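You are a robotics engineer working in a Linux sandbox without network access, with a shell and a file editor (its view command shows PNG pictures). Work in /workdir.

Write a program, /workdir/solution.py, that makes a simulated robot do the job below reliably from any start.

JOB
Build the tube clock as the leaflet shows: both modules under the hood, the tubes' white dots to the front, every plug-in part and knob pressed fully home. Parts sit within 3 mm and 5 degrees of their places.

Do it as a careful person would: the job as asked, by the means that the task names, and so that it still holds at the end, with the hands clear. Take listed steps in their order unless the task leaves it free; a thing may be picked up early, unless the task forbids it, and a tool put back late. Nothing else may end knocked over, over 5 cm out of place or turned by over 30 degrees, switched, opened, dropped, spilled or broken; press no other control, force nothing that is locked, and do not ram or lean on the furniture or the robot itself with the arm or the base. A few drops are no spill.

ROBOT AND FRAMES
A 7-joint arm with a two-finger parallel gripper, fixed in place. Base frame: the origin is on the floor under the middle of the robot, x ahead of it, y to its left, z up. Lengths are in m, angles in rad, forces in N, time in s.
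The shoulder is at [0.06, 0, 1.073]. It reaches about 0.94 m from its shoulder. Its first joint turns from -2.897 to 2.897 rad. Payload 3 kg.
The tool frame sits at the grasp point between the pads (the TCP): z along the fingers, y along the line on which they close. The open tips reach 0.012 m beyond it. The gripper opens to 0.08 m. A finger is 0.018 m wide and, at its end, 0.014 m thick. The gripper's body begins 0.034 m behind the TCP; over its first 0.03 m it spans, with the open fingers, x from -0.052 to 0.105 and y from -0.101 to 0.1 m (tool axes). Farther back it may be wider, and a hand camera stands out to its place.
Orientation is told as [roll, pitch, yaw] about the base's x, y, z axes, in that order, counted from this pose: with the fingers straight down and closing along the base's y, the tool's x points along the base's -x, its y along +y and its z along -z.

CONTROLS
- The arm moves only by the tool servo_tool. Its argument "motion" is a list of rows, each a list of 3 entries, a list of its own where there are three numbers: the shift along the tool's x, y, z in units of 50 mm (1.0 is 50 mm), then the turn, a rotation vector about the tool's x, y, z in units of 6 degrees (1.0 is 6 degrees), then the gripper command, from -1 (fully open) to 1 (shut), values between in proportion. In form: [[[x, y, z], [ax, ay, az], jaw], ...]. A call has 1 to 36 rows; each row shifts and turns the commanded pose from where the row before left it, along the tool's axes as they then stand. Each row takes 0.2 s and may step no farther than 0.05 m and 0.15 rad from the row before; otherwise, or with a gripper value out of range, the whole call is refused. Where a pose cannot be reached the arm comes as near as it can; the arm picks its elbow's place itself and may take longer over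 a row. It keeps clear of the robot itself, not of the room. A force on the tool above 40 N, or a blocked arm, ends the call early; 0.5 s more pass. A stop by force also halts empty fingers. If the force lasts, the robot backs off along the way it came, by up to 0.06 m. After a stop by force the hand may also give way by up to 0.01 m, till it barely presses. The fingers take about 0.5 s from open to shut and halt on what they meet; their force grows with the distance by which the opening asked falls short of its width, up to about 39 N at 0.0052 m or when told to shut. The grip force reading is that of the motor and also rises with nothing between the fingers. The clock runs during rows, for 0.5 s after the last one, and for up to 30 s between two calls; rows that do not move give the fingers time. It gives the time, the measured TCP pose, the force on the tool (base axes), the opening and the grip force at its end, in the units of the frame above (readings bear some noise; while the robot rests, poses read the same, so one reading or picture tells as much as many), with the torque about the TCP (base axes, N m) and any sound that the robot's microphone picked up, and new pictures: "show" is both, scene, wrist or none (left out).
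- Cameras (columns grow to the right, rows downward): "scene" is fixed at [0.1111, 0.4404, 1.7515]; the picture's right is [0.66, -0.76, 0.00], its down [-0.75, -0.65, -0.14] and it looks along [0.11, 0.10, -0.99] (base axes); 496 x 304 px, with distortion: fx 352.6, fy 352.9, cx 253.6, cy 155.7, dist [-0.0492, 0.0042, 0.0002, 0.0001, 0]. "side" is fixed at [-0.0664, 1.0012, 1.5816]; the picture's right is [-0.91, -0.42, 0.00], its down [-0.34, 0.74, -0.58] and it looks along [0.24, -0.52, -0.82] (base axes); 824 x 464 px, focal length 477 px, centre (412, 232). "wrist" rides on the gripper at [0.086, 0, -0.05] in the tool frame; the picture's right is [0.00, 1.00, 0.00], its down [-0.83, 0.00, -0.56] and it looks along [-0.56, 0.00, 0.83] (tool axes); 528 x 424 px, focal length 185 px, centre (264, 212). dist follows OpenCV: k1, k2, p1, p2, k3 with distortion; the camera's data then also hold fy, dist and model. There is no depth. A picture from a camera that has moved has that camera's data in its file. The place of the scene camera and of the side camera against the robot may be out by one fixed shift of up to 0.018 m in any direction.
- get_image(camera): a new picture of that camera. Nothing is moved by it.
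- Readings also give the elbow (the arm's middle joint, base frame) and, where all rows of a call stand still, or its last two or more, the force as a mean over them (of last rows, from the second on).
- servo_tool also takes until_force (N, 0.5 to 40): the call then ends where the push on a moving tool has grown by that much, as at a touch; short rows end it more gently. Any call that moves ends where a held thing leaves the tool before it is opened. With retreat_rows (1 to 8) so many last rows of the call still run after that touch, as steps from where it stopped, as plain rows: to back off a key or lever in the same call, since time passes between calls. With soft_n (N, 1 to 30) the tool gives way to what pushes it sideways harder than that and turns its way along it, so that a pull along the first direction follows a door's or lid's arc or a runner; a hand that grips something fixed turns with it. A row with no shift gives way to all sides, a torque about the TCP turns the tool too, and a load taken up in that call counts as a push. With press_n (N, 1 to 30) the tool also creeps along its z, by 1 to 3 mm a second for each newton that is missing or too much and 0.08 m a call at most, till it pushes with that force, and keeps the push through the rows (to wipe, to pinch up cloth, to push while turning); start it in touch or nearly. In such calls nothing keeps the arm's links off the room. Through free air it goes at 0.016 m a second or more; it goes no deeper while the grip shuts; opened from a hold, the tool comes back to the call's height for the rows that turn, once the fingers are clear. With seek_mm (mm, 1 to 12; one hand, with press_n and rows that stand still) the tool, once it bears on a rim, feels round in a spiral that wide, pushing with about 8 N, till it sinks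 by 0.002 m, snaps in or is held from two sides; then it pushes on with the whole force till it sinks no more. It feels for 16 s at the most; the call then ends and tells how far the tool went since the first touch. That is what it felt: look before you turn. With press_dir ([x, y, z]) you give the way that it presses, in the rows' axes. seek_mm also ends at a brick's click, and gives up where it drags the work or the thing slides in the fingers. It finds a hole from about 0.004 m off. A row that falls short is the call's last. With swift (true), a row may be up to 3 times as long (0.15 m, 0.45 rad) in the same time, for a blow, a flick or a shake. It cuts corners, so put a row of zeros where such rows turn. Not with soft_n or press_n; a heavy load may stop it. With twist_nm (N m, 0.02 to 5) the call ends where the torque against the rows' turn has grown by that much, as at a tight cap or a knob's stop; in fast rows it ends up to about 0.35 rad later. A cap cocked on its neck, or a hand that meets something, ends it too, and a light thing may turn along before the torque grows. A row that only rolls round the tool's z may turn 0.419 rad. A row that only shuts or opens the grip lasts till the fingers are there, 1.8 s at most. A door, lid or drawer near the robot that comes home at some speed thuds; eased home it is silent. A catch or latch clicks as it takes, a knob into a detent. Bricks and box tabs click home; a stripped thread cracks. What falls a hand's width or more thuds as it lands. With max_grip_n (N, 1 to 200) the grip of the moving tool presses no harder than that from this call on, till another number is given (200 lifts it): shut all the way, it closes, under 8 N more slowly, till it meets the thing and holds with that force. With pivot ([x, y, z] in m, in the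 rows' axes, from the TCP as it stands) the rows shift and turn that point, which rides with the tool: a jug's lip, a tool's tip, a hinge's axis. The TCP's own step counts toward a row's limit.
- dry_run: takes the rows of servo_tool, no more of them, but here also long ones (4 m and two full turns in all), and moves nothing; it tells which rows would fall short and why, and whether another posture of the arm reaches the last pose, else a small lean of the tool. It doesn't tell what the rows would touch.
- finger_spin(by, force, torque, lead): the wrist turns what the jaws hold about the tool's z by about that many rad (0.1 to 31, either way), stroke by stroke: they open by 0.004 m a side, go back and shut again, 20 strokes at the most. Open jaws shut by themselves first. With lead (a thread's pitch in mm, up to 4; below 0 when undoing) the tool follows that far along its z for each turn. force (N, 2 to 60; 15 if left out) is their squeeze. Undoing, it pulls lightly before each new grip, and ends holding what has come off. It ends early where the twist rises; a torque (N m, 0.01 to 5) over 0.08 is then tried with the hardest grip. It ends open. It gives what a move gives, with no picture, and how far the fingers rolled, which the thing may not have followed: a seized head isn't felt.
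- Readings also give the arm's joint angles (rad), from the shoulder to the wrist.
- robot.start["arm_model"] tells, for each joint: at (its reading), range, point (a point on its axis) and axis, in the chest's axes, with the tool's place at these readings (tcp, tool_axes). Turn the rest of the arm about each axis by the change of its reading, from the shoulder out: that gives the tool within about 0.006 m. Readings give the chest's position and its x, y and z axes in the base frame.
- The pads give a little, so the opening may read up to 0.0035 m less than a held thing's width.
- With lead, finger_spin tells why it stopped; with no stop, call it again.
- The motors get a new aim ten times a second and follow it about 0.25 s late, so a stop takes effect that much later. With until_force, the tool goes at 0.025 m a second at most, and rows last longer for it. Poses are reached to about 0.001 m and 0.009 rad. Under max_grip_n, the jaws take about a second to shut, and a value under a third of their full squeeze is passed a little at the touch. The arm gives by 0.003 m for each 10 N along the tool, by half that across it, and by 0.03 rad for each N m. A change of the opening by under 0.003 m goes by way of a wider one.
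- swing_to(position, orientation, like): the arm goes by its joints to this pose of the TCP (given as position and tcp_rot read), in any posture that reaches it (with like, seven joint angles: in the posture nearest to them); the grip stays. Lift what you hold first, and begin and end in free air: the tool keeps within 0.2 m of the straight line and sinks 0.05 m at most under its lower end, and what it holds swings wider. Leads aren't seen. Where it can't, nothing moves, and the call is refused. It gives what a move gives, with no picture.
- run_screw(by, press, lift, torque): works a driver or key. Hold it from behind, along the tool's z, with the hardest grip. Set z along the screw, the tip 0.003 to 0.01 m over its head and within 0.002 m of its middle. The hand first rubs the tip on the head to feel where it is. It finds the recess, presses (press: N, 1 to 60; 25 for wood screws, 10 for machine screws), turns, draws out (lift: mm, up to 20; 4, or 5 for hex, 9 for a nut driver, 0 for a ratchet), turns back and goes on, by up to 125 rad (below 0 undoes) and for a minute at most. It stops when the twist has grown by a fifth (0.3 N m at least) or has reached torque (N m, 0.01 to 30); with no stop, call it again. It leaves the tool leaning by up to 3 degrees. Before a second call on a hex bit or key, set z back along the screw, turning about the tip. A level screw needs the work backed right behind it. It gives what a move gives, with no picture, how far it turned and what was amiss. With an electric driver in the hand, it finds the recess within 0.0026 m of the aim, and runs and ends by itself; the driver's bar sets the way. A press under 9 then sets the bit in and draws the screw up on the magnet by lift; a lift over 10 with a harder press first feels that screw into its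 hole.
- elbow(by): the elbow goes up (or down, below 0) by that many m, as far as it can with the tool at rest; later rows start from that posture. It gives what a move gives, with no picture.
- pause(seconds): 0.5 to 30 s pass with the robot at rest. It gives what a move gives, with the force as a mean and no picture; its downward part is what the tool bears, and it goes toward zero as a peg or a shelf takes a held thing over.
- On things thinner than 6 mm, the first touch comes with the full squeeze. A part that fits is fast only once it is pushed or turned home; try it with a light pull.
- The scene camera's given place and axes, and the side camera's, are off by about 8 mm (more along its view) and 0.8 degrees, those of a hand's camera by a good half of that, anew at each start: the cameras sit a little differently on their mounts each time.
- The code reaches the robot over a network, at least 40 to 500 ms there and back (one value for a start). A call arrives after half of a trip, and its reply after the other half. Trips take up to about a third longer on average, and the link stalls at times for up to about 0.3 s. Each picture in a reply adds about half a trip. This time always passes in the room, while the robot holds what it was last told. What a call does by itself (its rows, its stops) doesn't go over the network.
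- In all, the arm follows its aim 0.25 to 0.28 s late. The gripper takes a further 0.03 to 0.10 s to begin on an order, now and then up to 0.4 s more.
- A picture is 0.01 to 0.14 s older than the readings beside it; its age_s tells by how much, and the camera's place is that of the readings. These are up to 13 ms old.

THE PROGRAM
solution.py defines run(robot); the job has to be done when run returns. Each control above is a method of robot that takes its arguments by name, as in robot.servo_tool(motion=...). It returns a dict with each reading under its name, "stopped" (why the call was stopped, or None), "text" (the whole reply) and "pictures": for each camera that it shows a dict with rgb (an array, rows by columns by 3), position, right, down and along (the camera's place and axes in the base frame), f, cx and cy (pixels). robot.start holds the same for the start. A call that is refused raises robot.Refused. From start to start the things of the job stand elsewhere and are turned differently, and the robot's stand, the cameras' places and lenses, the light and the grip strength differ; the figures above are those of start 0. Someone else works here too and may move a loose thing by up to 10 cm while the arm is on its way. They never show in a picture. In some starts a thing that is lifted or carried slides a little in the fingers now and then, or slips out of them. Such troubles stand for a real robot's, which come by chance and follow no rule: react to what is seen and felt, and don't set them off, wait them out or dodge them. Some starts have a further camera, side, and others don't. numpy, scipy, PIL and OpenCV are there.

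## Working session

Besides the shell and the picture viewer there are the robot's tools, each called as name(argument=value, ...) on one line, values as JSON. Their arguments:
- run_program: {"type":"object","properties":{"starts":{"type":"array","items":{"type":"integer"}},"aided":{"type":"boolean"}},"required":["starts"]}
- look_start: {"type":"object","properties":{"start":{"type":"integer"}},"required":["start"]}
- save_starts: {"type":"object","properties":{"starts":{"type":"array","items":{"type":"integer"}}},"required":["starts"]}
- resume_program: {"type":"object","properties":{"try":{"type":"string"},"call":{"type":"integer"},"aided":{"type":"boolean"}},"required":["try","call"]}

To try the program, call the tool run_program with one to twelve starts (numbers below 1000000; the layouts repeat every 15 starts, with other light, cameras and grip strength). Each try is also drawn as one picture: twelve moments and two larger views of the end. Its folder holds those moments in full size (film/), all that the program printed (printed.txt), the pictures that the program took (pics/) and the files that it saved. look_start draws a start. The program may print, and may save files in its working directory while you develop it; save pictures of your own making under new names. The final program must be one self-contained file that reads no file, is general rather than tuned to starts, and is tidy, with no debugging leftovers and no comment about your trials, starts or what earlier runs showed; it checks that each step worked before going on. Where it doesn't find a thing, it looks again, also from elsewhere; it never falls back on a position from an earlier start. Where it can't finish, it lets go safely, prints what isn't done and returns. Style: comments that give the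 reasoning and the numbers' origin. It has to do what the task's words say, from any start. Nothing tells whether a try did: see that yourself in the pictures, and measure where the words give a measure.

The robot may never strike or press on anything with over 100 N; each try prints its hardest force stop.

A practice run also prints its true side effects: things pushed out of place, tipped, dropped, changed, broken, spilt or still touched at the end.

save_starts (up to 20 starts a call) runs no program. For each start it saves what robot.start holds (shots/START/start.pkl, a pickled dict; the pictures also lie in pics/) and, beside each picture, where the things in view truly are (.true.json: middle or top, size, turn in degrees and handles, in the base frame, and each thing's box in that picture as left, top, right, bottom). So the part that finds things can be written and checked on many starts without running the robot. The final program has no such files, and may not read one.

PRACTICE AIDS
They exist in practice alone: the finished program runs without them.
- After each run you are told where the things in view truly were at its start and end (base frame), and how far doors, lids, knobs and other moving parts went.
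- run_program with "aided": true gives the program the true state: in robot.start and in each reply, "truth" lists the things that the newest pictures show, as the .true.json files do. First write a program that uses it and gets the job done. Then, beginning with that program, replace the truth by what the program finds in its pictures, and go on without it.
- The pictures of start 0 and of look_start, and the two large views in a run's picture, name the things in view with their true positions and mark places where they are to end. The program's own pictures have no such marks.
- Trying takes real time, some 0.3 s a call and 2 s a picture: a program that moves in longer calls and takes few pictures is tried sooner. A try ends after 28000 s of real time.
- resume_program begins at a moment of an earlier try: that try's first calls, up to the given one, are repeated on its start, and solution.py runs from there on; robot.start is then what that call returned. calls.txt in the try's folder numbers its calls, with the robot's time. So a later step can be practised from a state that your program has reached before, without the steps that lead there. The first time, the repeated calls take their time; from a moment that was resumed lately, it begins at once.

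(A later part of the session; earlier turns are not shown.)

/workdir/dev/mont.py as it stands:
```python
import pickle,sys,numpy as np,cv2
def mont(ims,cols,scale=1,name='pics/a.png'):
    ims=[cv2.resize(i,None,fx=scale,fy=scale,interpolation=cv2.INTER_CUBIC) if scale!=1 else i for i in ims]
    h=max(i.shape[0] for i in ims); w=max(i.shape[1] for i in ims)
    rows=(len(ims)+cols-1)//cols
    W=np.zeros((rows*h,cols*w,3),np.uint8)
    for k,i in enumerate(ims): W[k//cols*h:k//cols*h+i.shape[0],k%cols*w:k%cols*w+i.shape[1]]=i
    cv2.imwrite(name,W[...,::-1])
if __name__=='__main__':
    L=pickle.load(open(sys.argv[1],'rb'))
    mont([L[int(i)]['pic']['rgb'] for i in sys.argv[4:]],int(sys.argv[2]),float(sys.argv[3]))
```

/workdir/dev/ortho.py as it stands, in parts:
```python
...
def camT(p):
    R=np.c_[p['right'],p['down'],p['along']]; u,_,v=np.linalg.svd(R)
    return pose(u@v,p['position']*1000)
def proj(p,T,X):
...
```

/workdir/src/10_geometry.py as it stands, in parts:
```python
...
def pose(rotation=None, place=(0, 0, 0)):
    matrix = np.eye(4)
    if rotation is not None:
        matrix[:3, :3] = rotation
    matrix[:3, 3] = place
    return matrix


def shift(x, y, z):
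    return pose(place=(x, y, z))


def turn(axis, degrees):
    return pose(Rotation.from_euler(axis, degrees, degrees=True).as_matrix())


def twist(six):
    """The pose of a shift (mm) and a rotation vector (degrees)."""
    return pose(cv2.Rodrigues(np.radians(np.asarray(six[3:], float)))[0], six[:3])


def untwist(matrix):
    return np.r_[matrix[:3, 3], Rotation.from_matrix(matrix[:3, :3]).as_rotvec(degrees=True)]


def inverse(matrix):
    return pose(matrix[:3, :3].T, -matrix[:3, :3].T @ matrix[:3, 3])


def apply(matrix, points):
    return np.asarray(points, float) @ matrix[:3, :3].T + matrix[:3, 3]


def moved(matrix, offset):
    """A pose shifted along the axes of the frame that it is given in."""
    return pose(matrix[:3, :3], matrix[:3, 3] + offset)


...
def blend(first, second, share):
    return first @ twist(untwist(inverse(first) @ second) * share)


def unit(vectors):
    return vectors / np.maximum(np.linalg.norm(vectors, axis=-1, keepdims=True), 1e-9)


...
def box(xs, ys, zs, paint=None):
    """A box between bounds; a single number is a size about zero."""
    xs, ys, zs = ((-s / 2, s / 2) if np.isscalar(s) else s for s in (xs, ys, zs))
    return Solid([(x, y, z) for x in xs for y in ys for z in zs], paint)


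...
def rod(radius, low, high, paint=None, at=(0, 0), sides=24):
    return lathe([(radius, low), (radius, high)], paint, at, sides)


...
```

View /workdir/pics/a.png

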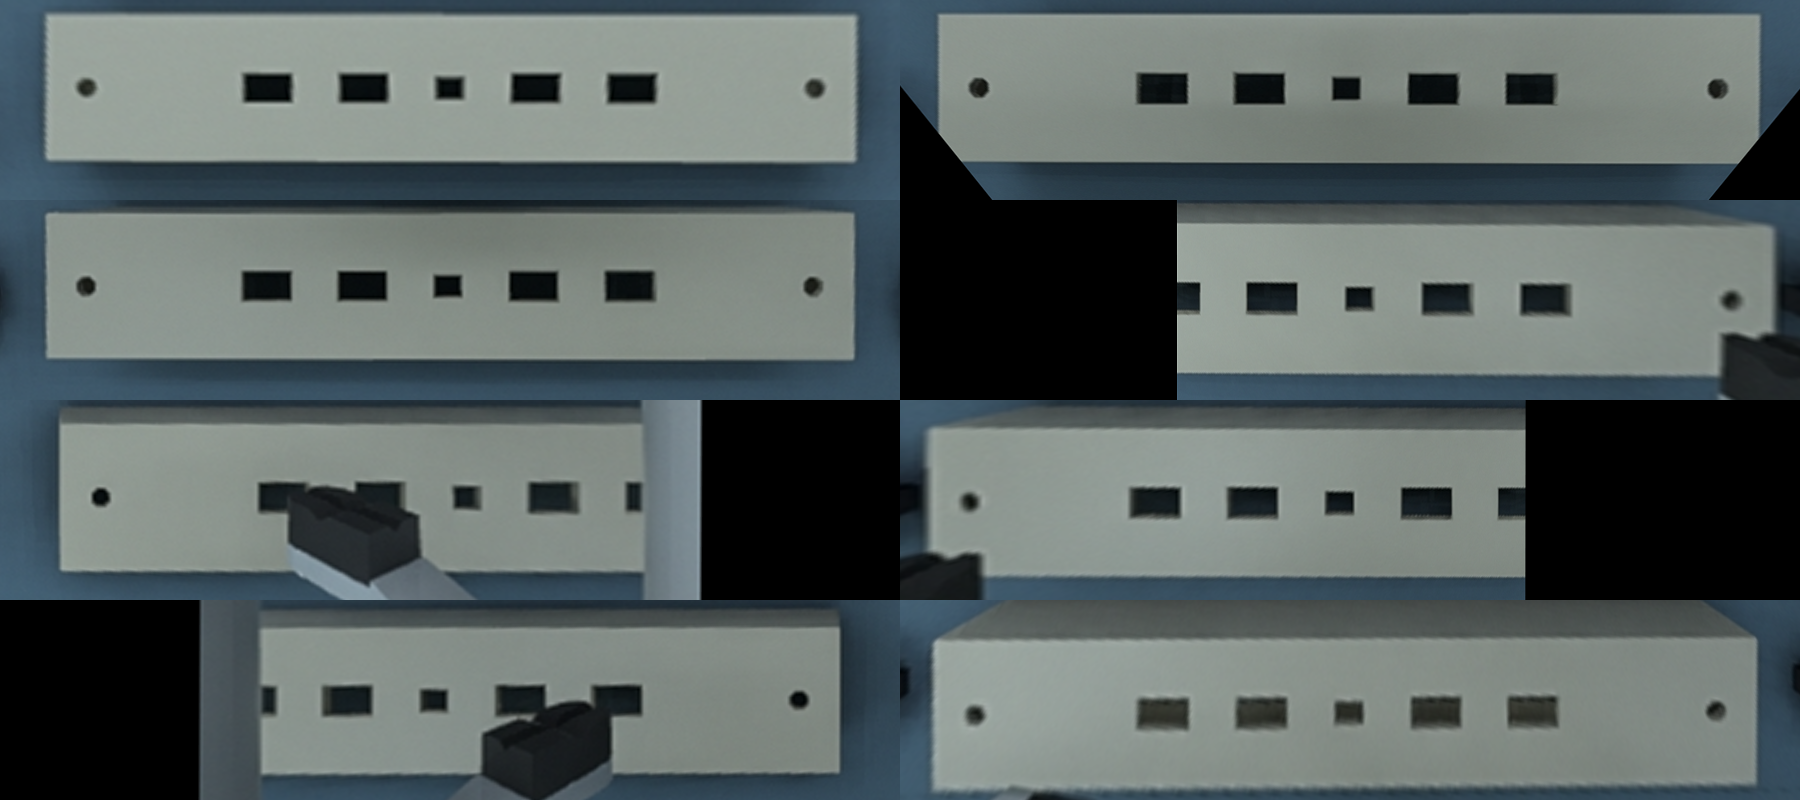

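```bash
cd /workdir; cat > src/00_head.py <<'E'
"""Build the tube clock."""

import itertools

import cv2
import numpy as np
from scipy.spatial import ConvexHull, cKDTree
from scipy.spatial.transform import Rotation
E
cat >> src/10_geometry.py <<'E'


class Shape:
    """Solids that move as one."""

    def __init__(self, *solids):
        self.solids = solids
        self.points = np.vstack([s.points for s in solids])
        self.middle = (self.points.min(axis=0) + self.points.max(axis=0)) / 2
        self.radius = np.linalg.norm(self.points - self.middle, axis=1).max()
        self.ends = np.vstack([s.points[s.edges[:, :2]] for s in solids])
        self.sides = np.vstack([s.normals[s.edges[:, 2:]] for s in solids])
        self.owner = np.concatenate([np.full(len(s.edges), i) for i, s in enumerate(solids)])

    def cast(self, origin, rays):
        """Depth, solid number and normal of what unit rays meet first."""
        depth = np.full(len(rays), np.inf)
        number, normal = np.full(len(rays), -1), np.zeros((len(rays), 3))
        for i, solid in enumerate(self.solids):
            near = passing(origin, rays, solid.middle, solid.radius)
            if len(near):
                reach, face = solid.cast(origin, rays[near])
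                first = reach < depth[near]
                near = near[first]
                depth[near], number[near], normal[near] = reach[first], i, solid.normals[face[first]]
        return depth, number, normal

    def distance(self, points):
        return np.min([s.distance(points) for s in self.solids], axis=0)

    def surface(self, spacing):
        """Points on the outside, with normals and solid numbers."""
        found = []
        for i, solid in enumerate(self.solids):
            points, normals = solid.surface(spacing)
            outside = self.distance(points + 0.05 * normals) > 0
            found.append((points[outside], normals[outside], np.full(outside.sum(), i)))
        return tuple(np.concatenate(column) for column in zip(*found))


def passing(origin, rays, middle, radius):
    """The numbers of the rays whose lines go through a sphere."""
    offset = middle - origin
    return np.flatnonzero(offset @ offset - (rays @ offset) ** 2 < radius ** 2)
E
cat > src/30_vision.py <<'E'

# ---------------------------------------------------------------------------
# Vision: pictures are compared with what the models would look like.
# ---------------------------------------------------------------------------

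def camera_pose(picture):
    left, _, right = np.linalg.svd(np.c_[picture["right"], picture["down"], picture["along"]])
    return pose(left @ right, np.asarray(picture["position"]) * 1000)


class View:
    """One picture with its camera; hand holds the gripper's pieces that are in the way."""

    def __init__(self, picture, tool=None, hand=()):
        self.rgb = picture["rgb"].astype(np.float32)
        self.size = np.array(self.rgb.shape[1::-1])
        self.focal = np.array([picture["f"], picture.get("fy", picture["f"])])
        # The given centre counts from the picture's corner, array indices from a pixel's middle.
        self.centre = np.array([picture["cx"], picture["cy"]]) - 0.5
        self.given = self.pose = camera_pose(picture)
        self.tool, self.hand = tool, list(hand)
        self.gain = np.ones(3, np.float32)

    @property
    def eye(self):
        return self.pose[:3, 3]

    def project(self, points):
        local = (points - self.eye) @ self.pose[:3, :3]
        return local[..., :2] / np.maximum(local[..., 2:], 1.0) * self.focal + self.centre

    def rays(self, pixels):
        flat = (pixels - self.centre) / self.focal
        return unit(np.c_[flat, np.ones(len(flat))]) @ self.pose[:3, :3].T

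    def contains(self, pixels, border=2):
        return ((pixels >= border) & (pixels <= self.size - 1 - border)).all(axis=-1)

    def sample(self, pixels, image=None):
        image = self.rgb if image is None else image
        x, y = np.moveaxis(pixels.astype(np.float32), -1, 0)
        return cv2.remap(image, x, y, cv2.INTER_LINEAR, borderMode=cv2.BORDER_REPLICATE)

    def trace(self, pixels, things):
        """Depth, thing number, solid number, paint number and normal at some pixels."""
        rays = self.rays(pixels)
        depth, normal = np.full(len(rays), np.inf), np.zeros((len(rays), 3))
        owner, solid, paint = np.full((3, len(rays)), -1)
        for i, thing in enumerate(list(things) + self.hand):
            shape, rotation = thing.kind.looks, thing.pose[:3, :3]
            near = passing(self.eye, rays, apply(thing.pose, shape.middle), shape.radius)
            if len(near):
                reach, number, facing = shape.cast(apply(inverse(thing.pose), self.eye), rays[near] @ rotation)
                first = reach < depth[near]
                near = near[first]
                depth[near], owner[near], solid[near] = reach[first], i, number[first]
                paint[near] = thing.kind.paints[number[first]]
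                normal[near] = facing[first] @ rotation.T
        return depth, owner, solid, paint, normal

    def balance(self, things):
        """Take the light's colour and the exposure from the mat and the table."""
        grid = np.stack(np.meshgrid(*(np.arange(8, n, 16.0) for n in self.size)), axis=-1).reshape(-1, 2)
        paint, normal = self.trace(grid, things)[3:]
        seen = self.sample(grid[None])[0]
        for names in (["mat"], ["mat", "table"]):
            plain = np.isin(paint, [PAINT_NUMBER[name] for name in names]) & (normal[:, 2] > 0.9)
            if plain.sum() >= 40:
                self.gain = np.median(seen[plain] / shade(paint[plain], normal[plain]), axis=0)
                return


def shade(paint, normal):
    """The colour of paints on faces with these normals. The light comes from above."""
    up = np.clip(normal[..., 2:], -0.5, 1)
    return PAINT_SIDE[paint] + (PAINT_TOP[paint] - PAINT_SIDE[paint]) * up


class Edges:
    """Points on a thing's visible edges, and where one picture shows each of them."""

    def __init__(self, view, thing, things, reach):
        self.view, self.thing = view, thing
        self.spread(things)
        self.target, self.weight = np.zeros((0, 2)), np.zeros(0)
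        if len(self.points):
            self.search(reach)

    def spread(self, things):
        """Choose the points: on outlines and creases, unhidden, with unlike colours on their sides."""
        view, thing, shape = self.view, self.thing, self.thing.kind.looks
        facing = np.einsum("eki,ei->ek", shape.sides,
                           apply(inverse(thing.pose), view.eye) - shape.ends[:, 0]) > 0
        crease = (shape.sides[:, 0] * shape.sides[:, 1]).sum(axis=1) < 0.8
        drawn = (facing[:, 0] != facing[:, 1]) | (facing.all(axis=1) & crease)
        ends, owner = shape.ends[drawn], shape.owner[drawn]
        length = np.linalg.norm(ends[:, 1] - ends[:, 0], axis=1)
        distance = np.linalg.norm(apply(thing.pose, ends.mean(axis=1)) - view.eye, axis=1)
        # A point every 2 pixels, but no more than 60 on one edge.
        count = np.minimum(length * view.focal[0] / np.maximum(distance, 60) / 2, 60)
        mark = np.arange(0.5, count.sum())
        edge = np.searchsorted(np.cumsum(count), mark)
        share = (np.cumsum(count)[edge] - mark) / count[edge]
        along = unit(ends[edge, 1] - ends[edge, 0])
        points = ends[edge, 0] + along * (share * length[edge])[:, None]
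        pixels = view.project(apply(thing.pose, points))
        tangent = view.project(apply(thing.pose, points + 0.2 * along)) - pixels
        keep = view.contains(pixels, 5) & (np.linalg.norm(tangent, axis=1) > 0.02)
        points, pixels, owner = points[keep], pixels[keep], owner[edge][keep]
        across = unit(tangent[keep]) @ np.array([[0, 1], [-1, 0]])

        steps = np.array([-1.4, -0.15, 0.15, 1.4])
        probes = pixels[:, None] + steps[:, None] * across[:, None]
        depth, hit, solid, paint, normal = (column.reshape(len(points), 4, *column.shape[1:])
                                            for column in view.trace(probes.reshape(-1, 2), things))
        own = (hit == things.index(thing)) & (solid == owner[:, None])
        own &= np.abs(depth - np.linalg.norm(apply(thing.pose, points) - view.eye, axis=1)[:, None]) < 4
        colour = np.minimum(shade(paint, normal) * view.gain, 255)
        step = colour[:, 2] - colour[:, 1]
        wide = colour[:, 3] - colour[:, 0]
        # Where a second edge lies within a pixel and a half, the two blur into one.
        alone = np.linalg.norm(wide - step, axis=1) < 0.6 * np.linalg.norm(step, axis=1)
        keep = (own[:, 1:3].any(axis=1) & alone & (paint >= 0).all(axis=1) & (hit < len(things)).all(axis=1)
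                & (np.linalg.norm(step, axis=1) > 14 * view.gain.mean()))
        self.points, self.pixels, self.across = points[keep], pixels[keep], across[keep]
        self.step, self.owner = step[keep], owner[keep]

    def search(self, reach):
        """Look across each edge, reach pixels either way, for the expected change of colour."""
        offsets = np.arange(-reach - 1.5, reach + 1.75, 0.5)
        line = self.pixels[:, None] + offsets[:, None] * self.across[:, None]
        beside = 0.8 * self.across[:, None, ::-1] * [1, -1]
        profile = sum(self.view.sample(line + k * beside) for k in (-1, 0, 1)) / 3
        change = profile[:, 4:] - profile[:, :-4]
        offsets = offsets[2:-2]
        rise = (change * unit(self.step)[:, None]).sum(axis=2)
        likeness = np.clip(rise / (np.linalg.norm(change, axis=2) + 3), 0, 1)
        expected = np.linalg.norm(self.step, axis=1)
        inner = rise[:, 1:-1]
        peak = (inner >= rise[:, :-2]) & (inner > rise[:, 2:])
        merit = (np.minimum(inner, 1.2 * expected[:, None]) * likeness[:, 1:-1] ** 2 * peak
                 * np.exp(-0.5 * (offsets[1:-1] / reach) ** 2))
        best, rows = merit.argmax(axis=1) + 1, np.arange(len(merit))
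        before, top, after = (rise[rows, best + k] for k in (-1, 0, 1))
        vertex = 0.25 * (before - after) / np.minimum(before - 2 * top + after, -1e-6)
        self.target = self.pixels + (offsets[best] + np.clip(vertex, -0.25, 0.25))[:, None] * self.across
        found = merit.max(axis=1) > np.maximum(0.15 * expected, 5)
        # Grain moves a faint edge more than a strong one.
        self.weight = found / (0.25 + 5 / np.maximum(top, 1))

    def misfit(self):
        """Pixels from the model's edges, as they lie now, to those seen."""
        return ((self.view.project(apply(self.thing.pose, self.points)) - self.target) * self.across).sum(axis=1)


def adjust(views, subjects, things, place, spread, reaches):
    """Find the numbers at which place(numbers) makes the subjects' edges match the pictures.

    spread is how far each number is believed to be from zero beforehand. Gives the numbers
    and the share of the edge points that are found within a pixel.
    """
    spread = np.asarray(spread, float)
    numbers = np.zeros(len(spread))
    for reach in reaches:
        place(numbers)
        edges = [Edges(view, subject, things, reach) for view in views for subject in subjects]
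        # Neighbouring points share their errors; about four of them count as one.
        weight = np.concatenate([e.weight for e in edges]) / 2
        if np.count_nonzero(weight) < 8:
            return numbers, 0.0

        def misfit(trial):
            place(trial)
            return np.concatenate([e.misfit() for e in edges])

        error = misfit(numbers)
        slope = np.array([misfit(numbers + 0.01 * row) - error for row in np.eye(len(spread))]).T / 0.01
        change = np.zeros(len(spread))
        for tolerance in np.geomspace(reach, max(0.4, reach / 5), 5):
            trust = weight ** 2 / (1 + ((error + slope @ change) / tolerance) ** 2) ** 2
            change = -np.linalg.solve((slope.T * trust) @ slope + np.diag(spread ** -2),
                                      (slope.T * trust) @ error + numbers / spread ** 2)
        numbers = numbers + change
    return numbers, float(np.mean((np.abs(misfit(numbers)) < 1) & (weight > 0)))
E
cat > src/20_models.py <<'E'

# Colours (sRGB) of faces that look up and of those that look sideways.
PAINTS = {
    "mat": ((90, 125, 155), (70, 60, 40)),
    "table": ((75, 100, 92), (120, 95, 50)),
    "wood": ((110, 82, 68), (55, 42, 35)),
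    "circuit": ((35, 100, 62), (25, 65, 40)),
    "black": ((48, 50, 54), (24, 26, 28)),
    "hole": ((25, 28, 28), (25, 28, 28)),
    "steel": ((190, 195, 195), (95, 105, 105)),
    "cream": ((225, 230, 215), (135, 140, 130)),
    "blue": ((55, 100, 200), (25, 55, 130)),
    "purple": ((125, 65, 185), (65, 30, 110)),
    "yellow": ((205, 190, 80), (150, 135, 45)),
    "white": ((220, 228, 235), (150, 160, 165)),
    "brass": ((195, 160, 55), (70, 65, 15)),
    "brown": ((75, 65, 68), (45, 36, 36)),
    "anode": ((65, 68, 70), (48, 52, 52)),
    "mica": ((175, 182, 172), (110, 115, 110)),
    "orange": ((215, 125, 80), (165, 85, 50)),
}
PAINT_NUMBER = {name: number for number, name in enumerate(PAINTS)}
PAINT_TOP, PAINT_SIDE = np.array(list(PAINTS.values()), np.float32).transpose(1, 0, 2)


class Kind:
    def __init__(self, name, looks):
        self.name, self.looks = name, Shape(*looks)
        self.paints = np.array([PAINT_NUMBER.get(s.paint, -1) for s in looks])


class Thing:
    def __init__(self, kind, place):
        self.kind, self.pose = kind, place


def about(middle, size):
    return middle - size / 2, middle + size / 2

TABLE = Kind("table", [box(900, (-170, 400), (-30, -10), "table")])
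MAT = Kind("mat", [box(720, 300, (-10, 0), "mat")])
HOOD = Kind("hood", [box(320, 58, (0, 32), "cream")]
            + [box(about(u, 19.6), 11.6, (31, 32.02), "hole") for u in (-72, -34, 34, 72)]
            + [box(11, 9.5, (31, 32.02), "hole")]
            + [rod(3.7, 31, 32.02, "hole", (u, 0), 12) for u in (-144, 144)])
E
cat > dev/core.py <<'E'
import pickle,sys,glob,time,json
sys.path.insert(0,'/workdir/dev')
from mont import mont
for _f in sorted(glob.glob('/workdir/src/*.py')): exec(compile(open(_f).read(),_f,'exec'))
np.set_printoptions(precision=2,suppress=True,linewidth=160)
def overlay(view,things,subjects,centre,r,s,reach=2,gain=1.0):
    c=np.round(view.project(np.array(centre,float))).astype(int) if len(centre)==3 else np.array(centre)
    rx,ry=(r,r) if np.isscalar(r) else r
    A=np.array([[s,0,-(c[0]-rx)*s],[0,s,-(c[1]-ry)*s]],float)
    im=cv2.warpAffine(np.clip(view.rgb/view.gain*gain,0,255).astype(np.uint8),A,(int(2*rx*s),int(2*ry*s)),flags=cv2.INTER_CUBIC)
    for t in subjects:
        e=Edges(view,t,things,reach)
        if not len(e.points): continue
        m=e.misfit()
        for p,w,d in zip(e.pixels,e.weight,m):
            q=A@np.r_[p,1]; cv2.circle(im,(int(q[0]*16),int(q[1]*16)),int(16*max(.6,s/5)),(0,255,0) if w>0 and abs(d)<.7 else (255,0,0),-1,cv2.LINE_AA,4)
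    return im[::-1,::-1].copy()
def ortho(view,M,us,vs,z,s,plane='uv'):
    U,V=np.meshgrid(np.arange(us[0],us[1],1/s),np.arange(vs[1],vs[0],-1/s))
    P=np.dstack([U,V,0*U+z]) if plane=='uv' else np.dstack([U,0*U+z,V]) if plane=='uz' else np.dstack([0*U+z,U,V])
    px=view.project(apply(M,P)).astype('f4')
    im=np.clip(cv2.remap(view.rgb,px[...,0],px[...,1],cv2.INTER_CUBIC)/view.gain,0,255).astype(np.uint8)
    for u in range(int(np.ceil(us[0]/10))*10,int(us[1]),10):
        x=int(round((u-us[0])*s)); cv2.line(im,(x,0),(x,5),(255,255,0)); cv2.putText(im,str(u),(x-8,16),0,.33,(255,255,0))
    for v in range(int(np.ceil(vs[0]/10))*10,int(vs[1]),10):
        y=int(round((vs[1]-v)*s)); cv2.line(im,(0,y),(5,y),(255,255,0)); cv2.putText(im,str(v),(7,y+3),0,.33,(255,255,0))
    return im
E
cat > dev/cal1.py <<'E'
from core import *
def cal(run,idx,centre):
    L=pickle.load(open(run,'rb'))
    V=[View(l['pic']) for l in L]
    M0=pose(place=centre)@turn('z',-45)
    mat,hood,table=Thing(MAT,M0),Thing(HOOD,M0@shift(0,-70,0)),Thing(TABLE,M0)
    things=[table,mat,hood]
    for v in V: v.balance(things)
    def place(x):
        for v in V: v.pose=v.given@twist(x[:6])
        mat.pose=table.pose=M0@twist([x[6],x[7],x[8],0,0,x[9]])
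        hood.pose=mat.pose@twist([x[10],x[11]-70,0,0,0,x[12]])
    t=time.time()
    x,q=adjust([V[i] for i in idx],[mat,hood],things,place,[5]*3+[1]*3+[2,2,2,1,1,1,1],[10,6,3,2,2])
    print(x,q,time.time()-t,V[0].gain)
    return V,things
if __name__=='__main__':
    V1,th1=cal('runs/003_start1/log.pkl',[0,5,6,7,8,9,10],(318.2,417.2,750))
    V,things=cal('runs/004_start0/log.pkl',range(10),(247.49,558.6,750))
    M=th1[1].pose
    mont([ortho(V1[5],M,(-180,20),(10,110),18,9),ortho(V1[5],M,(-180,20),(40,80),46,9),ortho(V1[8],M,(-180,20),(0,70),54,9,'uz')[:500]],1)
E
python3 dev/cal1.py
```

```text
[ 0.33  0.7  -1.36 -0.03 -0.26 -0.1   1.08  1.54 -0.04  0.02 -0.01 -0.15 -0.03] 0.9478699551569507 0.5337514877319336 [0.99 0.93 0.9 ]
[-2.34 -4.44  1.87  0.2   0.37  0.11 -0.83  1.7  -0.52  0.01  0.35 -0.15 -0.02] 0.8747055043906619 1.216717004776001 [0.7  0.69 0.66]
```

View /workdir/pics/a.png

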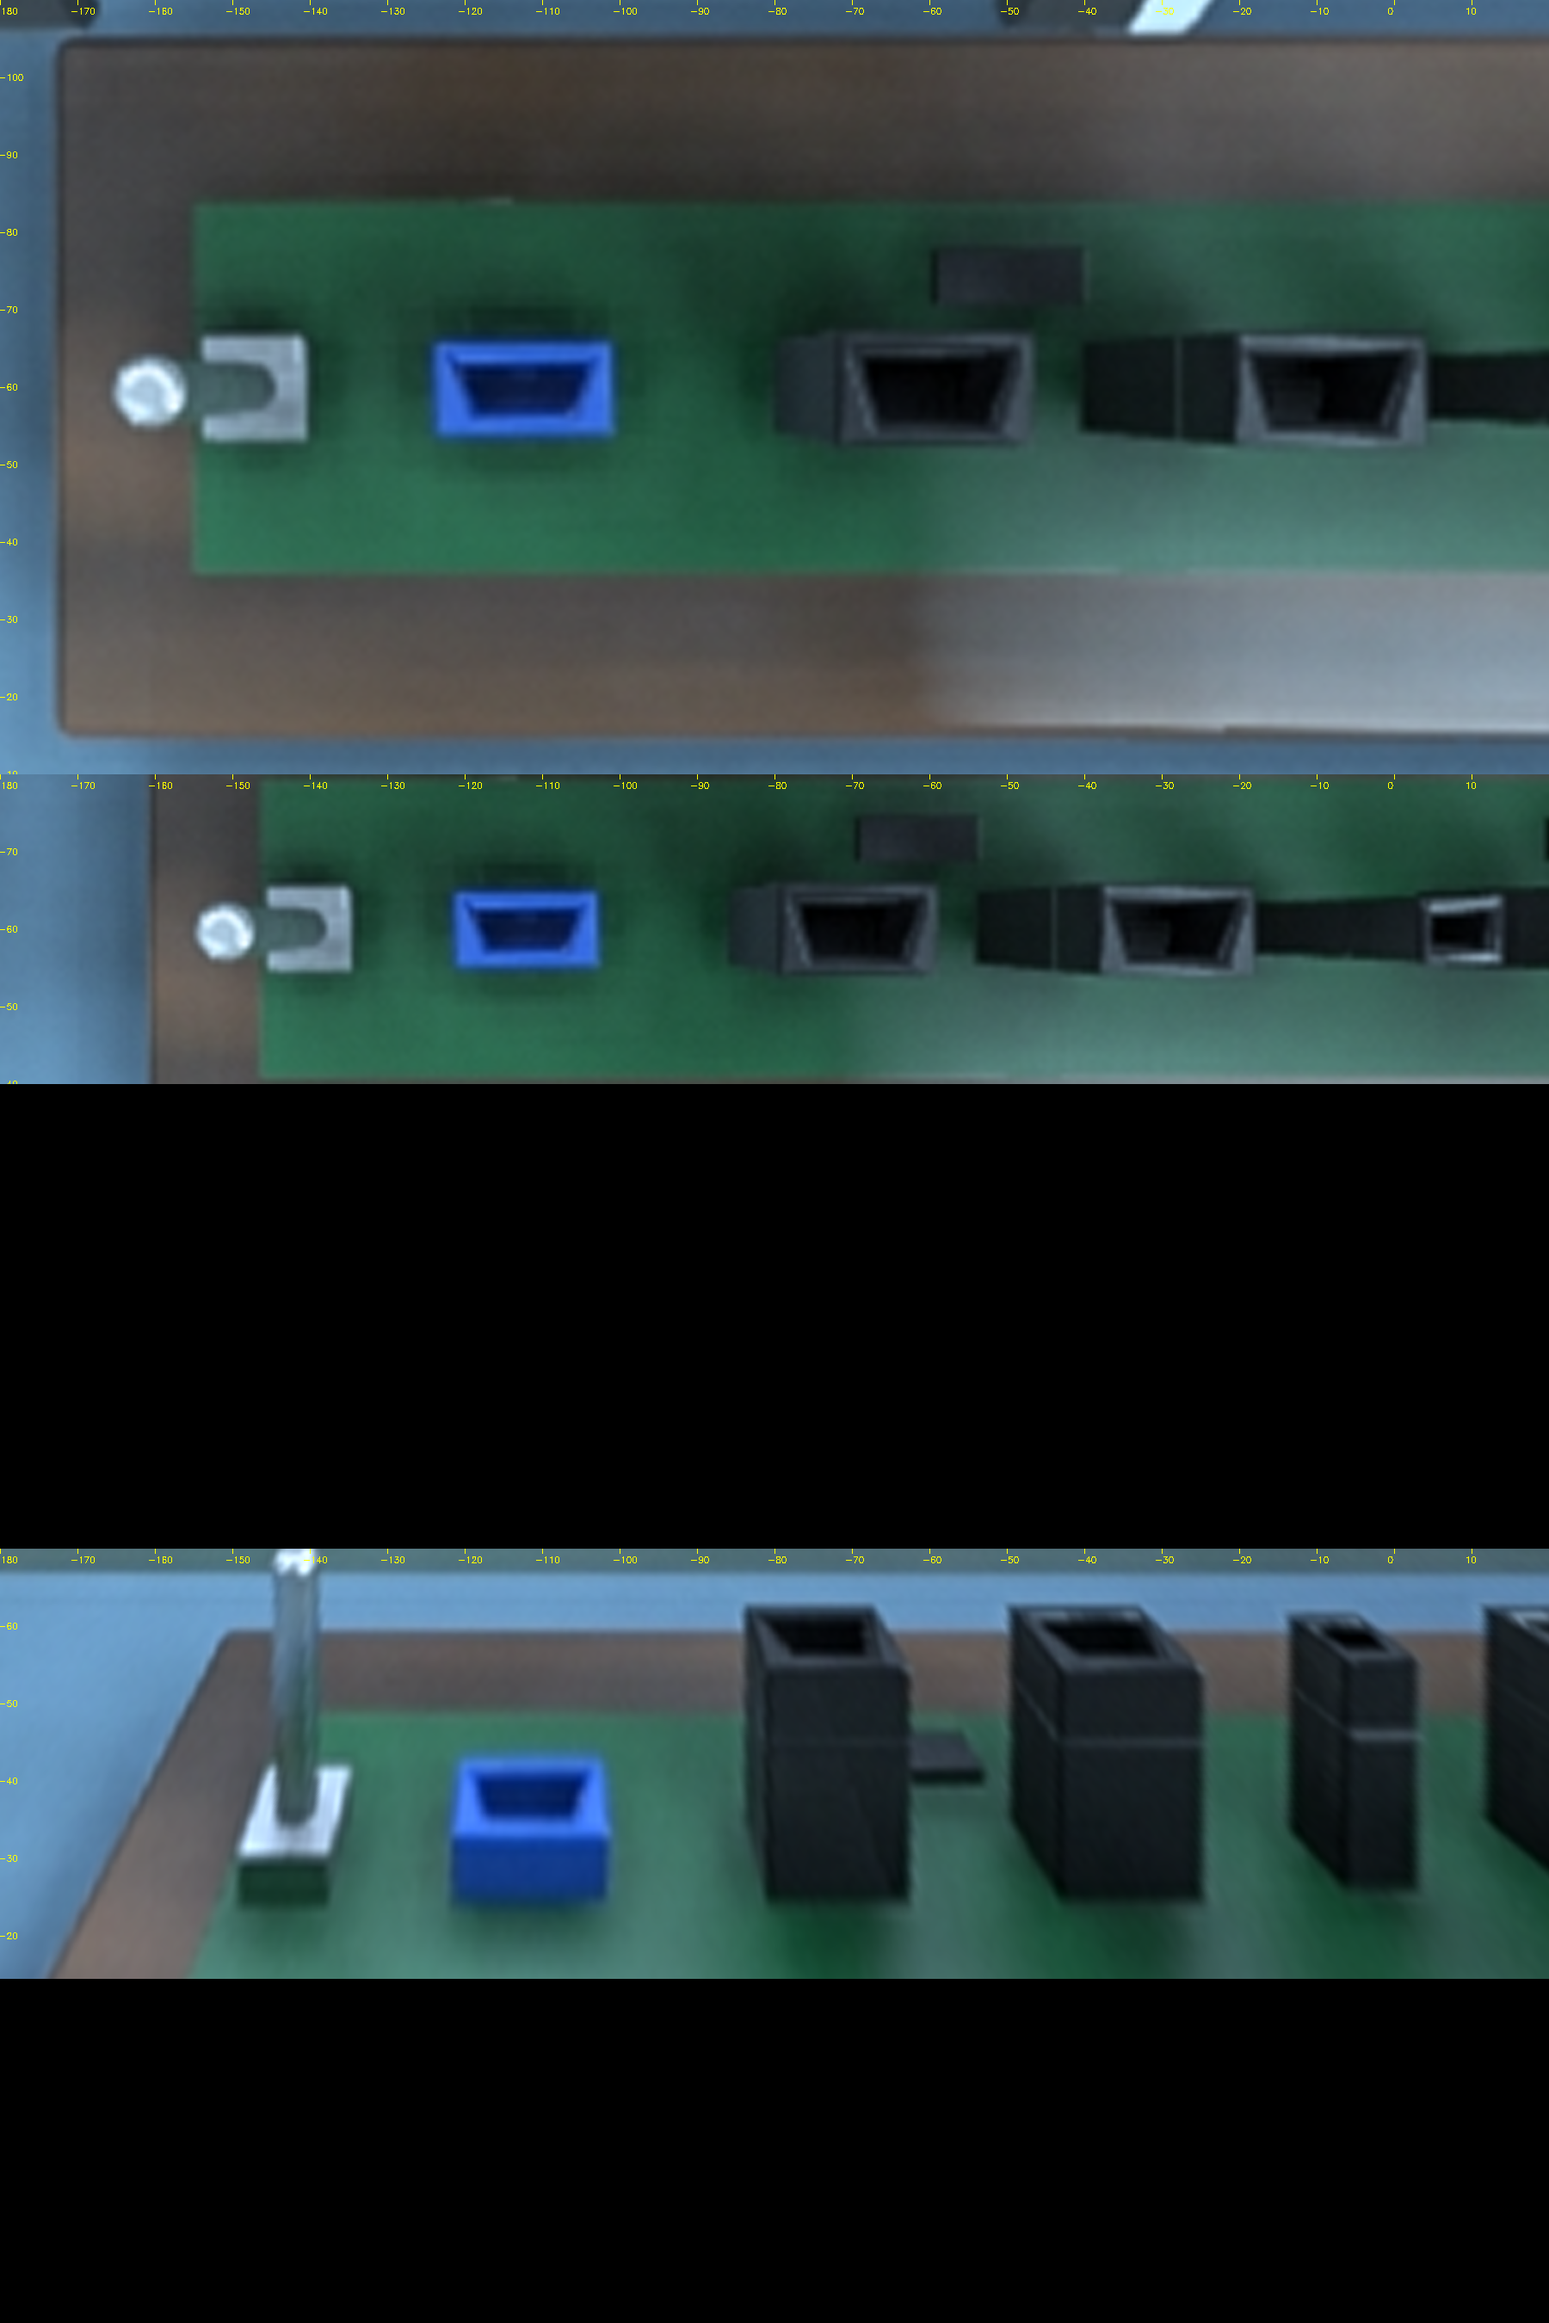

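```bash
cd /workdir; cat > dev/exlib.py <<'E'
import pickle
R0=np.diag([-1.,1.,-1.]); DOWN=pose(R0)
def tool_of(rep): return pose(Rotation.from_euler('xyz',rep['tcp_rot']).as_matrix()@R0,np.array(rep['position'])*1000)
class XArm:
    def __init__(s,robot):
        s.r=robot; s.jaw=-1; s.take(robot.start); s.aim=s.T.copy(); s.log=[]
    def take(s,rep):
        s.rep=rep; s.T=tool_of(rep)
        if rep['stopped']: s.aim=s.T.copy()
        return rep
    def rows(s,T,step):
        six=untwist(inverse(s.aim)@T)
        n=max(1,int(np.ceil(max(np.linalg.norm(six[:3])/step,np.linalg.norm(six[3:])/8))))
        out=[];A=s.aim
        for i in range(n):
            B=blend(s.aim,T,(i+1)/n); d=untwist(inverse(A)@B); A=B
            out.append([(d[:3]/50).tolist(),(d[3:]/6).tolist(),s.jaw])
        s.aim=T.copy()
        return out
    def go(s,*Ts,step=45,quiet=False,**k):
        rows=[]
        for T in Ts: rows+=s.rows(T,step)
        while rows:
            s.take(s.r.servo_tool(motion=rows[:36],**k)); rows=rows[36:]
            if s.rep['stopped']: break
        if not quiet or s.rep['stopped']: s.say(T)
        return s.rep
    def say(s,T):
        e=untwist(inverse(T)@s.T)
        extra=[l for l in s.rep['text'].split('\n') if l.split(':')[0] not in ('time_s','position','tcp_rot','contact_force','torque','finger_gap','gripper_force','joint angles','elbow','chest position','chest axes',"joints allow a turn about the tool's z of")]
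        print('err',e.round(1),'F',s.rep['contact_force'],'M',s.rep['torque'],'gap',s.rep['finger_gap'],'t',s.rep['time_s'],extra)
    def grip(s,jaw,**k):
        s.jaw=jaw; s.take(s.r.servo_tool(motion=[[[0,0,0],[0,0,0],jaw]]*2,**k)); print('grip',s.rep['finger_gap'],s.rep['gripper_force'],s.rep['contact_force'],s.rep['time_s'])
    def snap(s,tag=''):
        s.take(s.r.servo_tool(motion=[[[0,0,0],[0,0,0],s.jaw]],show='wrist')); rep=s.rep
        s.log.append(dict(tag=tag,T=s.T.copy(),pic=rep['pictures']['wrist'],truth=rep.get('truth'),gap=s.rep['finger_gap']))
        s.save(); return rep
    def save(s,name='log.pkl'): pickle.dump(s.log,open(name,'wb'))
def bench(robot):
    h=[t for t in robot.start['truth'] if t['name']=='clock hood'][0]
    M=pose(place=np.array(h['centre'])*1000-[0,0,16])@turn('z',h['yaw'])@shift(0,70,0)
    # tool at (u,v,z); yaw 0: camera at the front; tilt>0 lifts the camera
    def tool(u,v,z,yaw=0,tilt=0): return M@shift(u,v,z)@turn('z',90+yaw)@turn('y',tilt)@DOWN
    def eye(u,v,z,yaw=0,tilt=0): return tool(u,v,z,yaw,tilt)@shift(-86,0,50)
    return M,tool,eye
def up(T,d): return moved(T,[0,0,d])
def truth(a,name):
    print('   truth',[(t['centre'],t['yaw'],t['tilt']) for t in a.rep['truth'] if name in t['name']])
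E
cat > dev/ex4.py <<'E'
def run(robot):
    a=XArm(robot); M,tool,eye=bench(robot)
    for T in (tool(0,0,250),tool(0,0,130),tool(0,30,120,0,30),tool(50,0,120,-90),tool(-100,0,120,-90,25),tool(-50,0,120,90),tool(100,0,120,90,25),tool(0,-30,120,170),tool(-130,60,100,-80),tool(130,60,100,90)):
        a.go(T,quiet=True); a.snap('cal')
    a.go(tool(0,60,130))
    for u in (0,-112,-144,112):
        a.go(eye(u,55,150),eye(u,55,100),until_force=5,quiet=True); a.snap('socket'); a.go(eye(u,55,150),quiet=True)
    # lamp holder, lamp
    a.go(eye(-235,-15,200),eye(-235,-15,130),quiet=True); a.snap('holder')
    a.go(tool(-296,15,150),quiet=True); a.snap('lamp')
    L=M@shift(-296,15,0)
    a.go(tool(-296,15,100,-44+90,40),tool(-296,15,45,-44+90,40),until_force=4); a.snap('lamp')
    a.grip(1,max_grip_n=15); a.snap('lamp held')
    a.go(tool(-296,15,150,46,40),tool(-240,-10,150,0,40),tool(-240,-10,150,0,0),quiet=True); a.snap('lamp held')
    a.go(tool(-150,-10,150,90,-10)); 
    a.go(tool(-296,15,150,46,40),tool(-296,15,55,46,40),quiet=True); a.go(tool(-296,15,44,46,40),step=2,until_force=2)
    a.grip(-1); a.go(tool(-296,15,150,46,40)); a.snap('lamp down'); truth(a,'lamp')
    # knob on its side
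    a.go(tool(270,-21,150,0,40),quiet=True); a.go(tool(270,-21,40,0,35)); a.go(tool(270,-21,17,0,35),step=5,until_force=5); a.grip(1,max_grip_n=20)
    a.go(tool(270,-21,100,0,35),tool(290,-70,150,0,35),tool(290,-70,150,0,-55),quiet=True); a.snap('knob')
    a.go(tool(290,-70,85,0,-55),until_force=3); a.go(tool(290,-70,85,0,-55))
    a.go(tool(290,-70,150,0,-55),tool(270,-21,100,0,35),tool(270,-21,18,0,35),quiet=True); a.grip(-1); a.go(tool(270,-21,100,0,35))
    # modules and tubes from all round
    for c,yaws in (((225,-86),(0,60,120,180,-70)),((-225,-86),(0,60,120,180,-60))):
        for y in yaws:
            a.go(tool(*c,110,y),quiet=True); a.go(tool(*c,50,y),quiet=True,until_force=5); a.snap('module'); a.go(tool(*c,110,y),quiet=True)
    a.go(tool(300,70,130),quiet=True)
    for y in (0,60,120,180):
        a.go(tool(300,70,85,y),quiet=True); a.snap('tube')
E
sed -i 's/^\s*a.go(tool(290,-70,85.*$//' dev/ex4.py
cat src/00_head.py src/10_geometry.py dev/exlib.py dev/ex4.py > solution.py
```

```text
(no output)
```

run_program(starts=[1], aided=true)

```text
start 1: the program ran to its end; ended at 226 s after 109 calls; force stops 2, the hardest at 40 N; side effects: none; picture: runs/006_start1/film.png
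truly, at the start (base frame, m): clock hood middle [0.269, 0.368, 0.766], turned -45.0 degrees; blue power module middle [0.417, 0.198, 0.762], turned -45.0 degrees; purple timer module middle [0.099, 0.516, 0.762], turned -45.0 degrees; number tube middle [0.156, 0.679, 0.786], turned -45.0 degrees; number tube middle [0.205, 0.629, 0.786], turned -45.0 degrees; number tube middle [0.53, 0.304, 0.786], turned -45.0 degrees; number tube middle [0.58, 0.255, 0.786], turned -45.0 degrees; colon lamp middle [0.12, 0.637, 0.779], turned -89.0 degrees; brass knob middle [0.092, 0.615, 0.758], turned -45.0 degrees; brass knob middle [0.495, 0.212, 0.758], turned -45.0 degrees; clock base middle [0.361, 0.46, 0.783], turned -45.0 degrees; clock board middle [0.318, 0.417, 0.75], turned -45.0 degrees; clock leaflet middle [0.632, 0.564, 0.873], turned -35.0 degrees
truly, at the end (base frame, m): clock hood middle [0.214, 0.365, 0.766], turned -44.0 degrees; blue power module middle [0.417, 0.198, 0.762], turned -45.0 degrees; purple timer module middle [0.099, 0.516, 0.762], turned -45.0 degrees; number tube middle [0.156, 0.679, 0.786], turned -45.0 degrees; number tube middle [0.205, 0.629, 0.786], turned -45.0 degrees; number tube middle [0.53, 0.304, 0.786], turned -45.0 degrees; number tube middle [0.58, 0.255, 0.786], turned -45.0 degrees; colon lamp middle [0.12, 0.637, 0.779], turned -89.0 degrees; brass knob middle [0.092, 0.615, 0.758], turned -45.0 degrees; brass knob middle [0.495, 0.212, 0.758], turned -45.0 degrees; clock board middle [0.318, 0.417, 0.75], turned -45.0 degrees; clock base middle [0.373, 0.461, 0.783], turned -41.0 degrees
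err [-12.5  -4.   -1.4  -0.3   0.  173.7] F [1.0, 0.7, -0.7] M [0.02, 0.02, 0.0] gap 0.0799 t 37.9 []
err [ 294.2 -505.5  160.1  103.6   -4.3 -143.2] F [0.0, 0.5, 0.4] M [0.03, 0.01, 0.01] gap 0.0799 t 84.8 ['out of reach, approached as far as the arm can: row 7 (row 7: joint 2, 7 at its end (1 is at the shoulder); short by 0.005 m and 0.087 rad)']
grip 0.0 8.4 [-0.8, 0.2, -0.9] 91.7
err [ 305.9 -205.5 -108.1  -30.    -5.3 -144.8] F [0.8, 1.2, -0.1] M [-0.02, -0.01, -0.02] gap 0.0 t 99.8 ['out of reach, approached as far as the arm can: row 9 (row 9: joint 7 at its end (1 is at the shoulder); short by 0.007 m and 0.122 rad)']
err [ 323.2 -456.3  184.4   89.6   -1.2 -117.6] F [0.4, 0.3, 0.5] M [0.0, 0.03, 0.0] gap 0.0 t 104.8 []
grip 0.0796 0.1 [-1.1, -0.4, -0.2] 106.2
err [ 318.1 -459.4  179.5   89.4   -1.3 -117.7] F [-0.5, -1.0, -0.8] M [0.01, 0.01, -0.03] gap 0.0796 t 107.5 []
   truth [([0.12, 0.637, 0.779], -89.0, 0)]
err [-252.   384.6 -335.    90.2    2.4 -126.3] F [-1.1, -0.1, -0.9] M [0.0, -0.09, -0.04] gap 0.0796 t 113.1 ['stops so far: 1, the hardest at 40 N', 'stopped in row 2: the force on the tool passed its limit at 40 N (the readings are from after the stop); the commanded pose is now the measured one']
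err [-55.2  91.2 -89.1  21.9   0.5 -29.8] F [-2.5, -0.1, 1.2] M [0.0, 0.01, -0.01] gap 0.0797 t 132.9 ['stops so far: 1, the hardest at 40 N', "stopped in row 17: the force on the tool changed by as much as was asked; the commanded pose now lies on the row's line, as far along as the tool got"]
grip 0.0 32.4 [1.5, -2.2, 0.9] 138.4
err [  8.    2.2 -10.2  -0.1   0.7   0.3] F [1.2, 1.2, 1.9] M [0.01, -0.02, 0.02] gap 0.0035 t 147.7 ['stops so far: 2, the hardest at 40 N', 'stopped in row 15: the force on the tool passed its limit at 40 N (the readings are from after the stop); the commanded pose is now the measured one']
grip 0.08 0.1 [-1.2, -0.8, -1.1] 149.6
err [ 0.1 -0.8  0.7 -0.2  0.   0.2] F [0.7, 0.5, 0.0] M [-0.01, 0.03, 0.03] gap 0.08 t 150.8 ['stops so far: 2, the hardest at 40 N']
```

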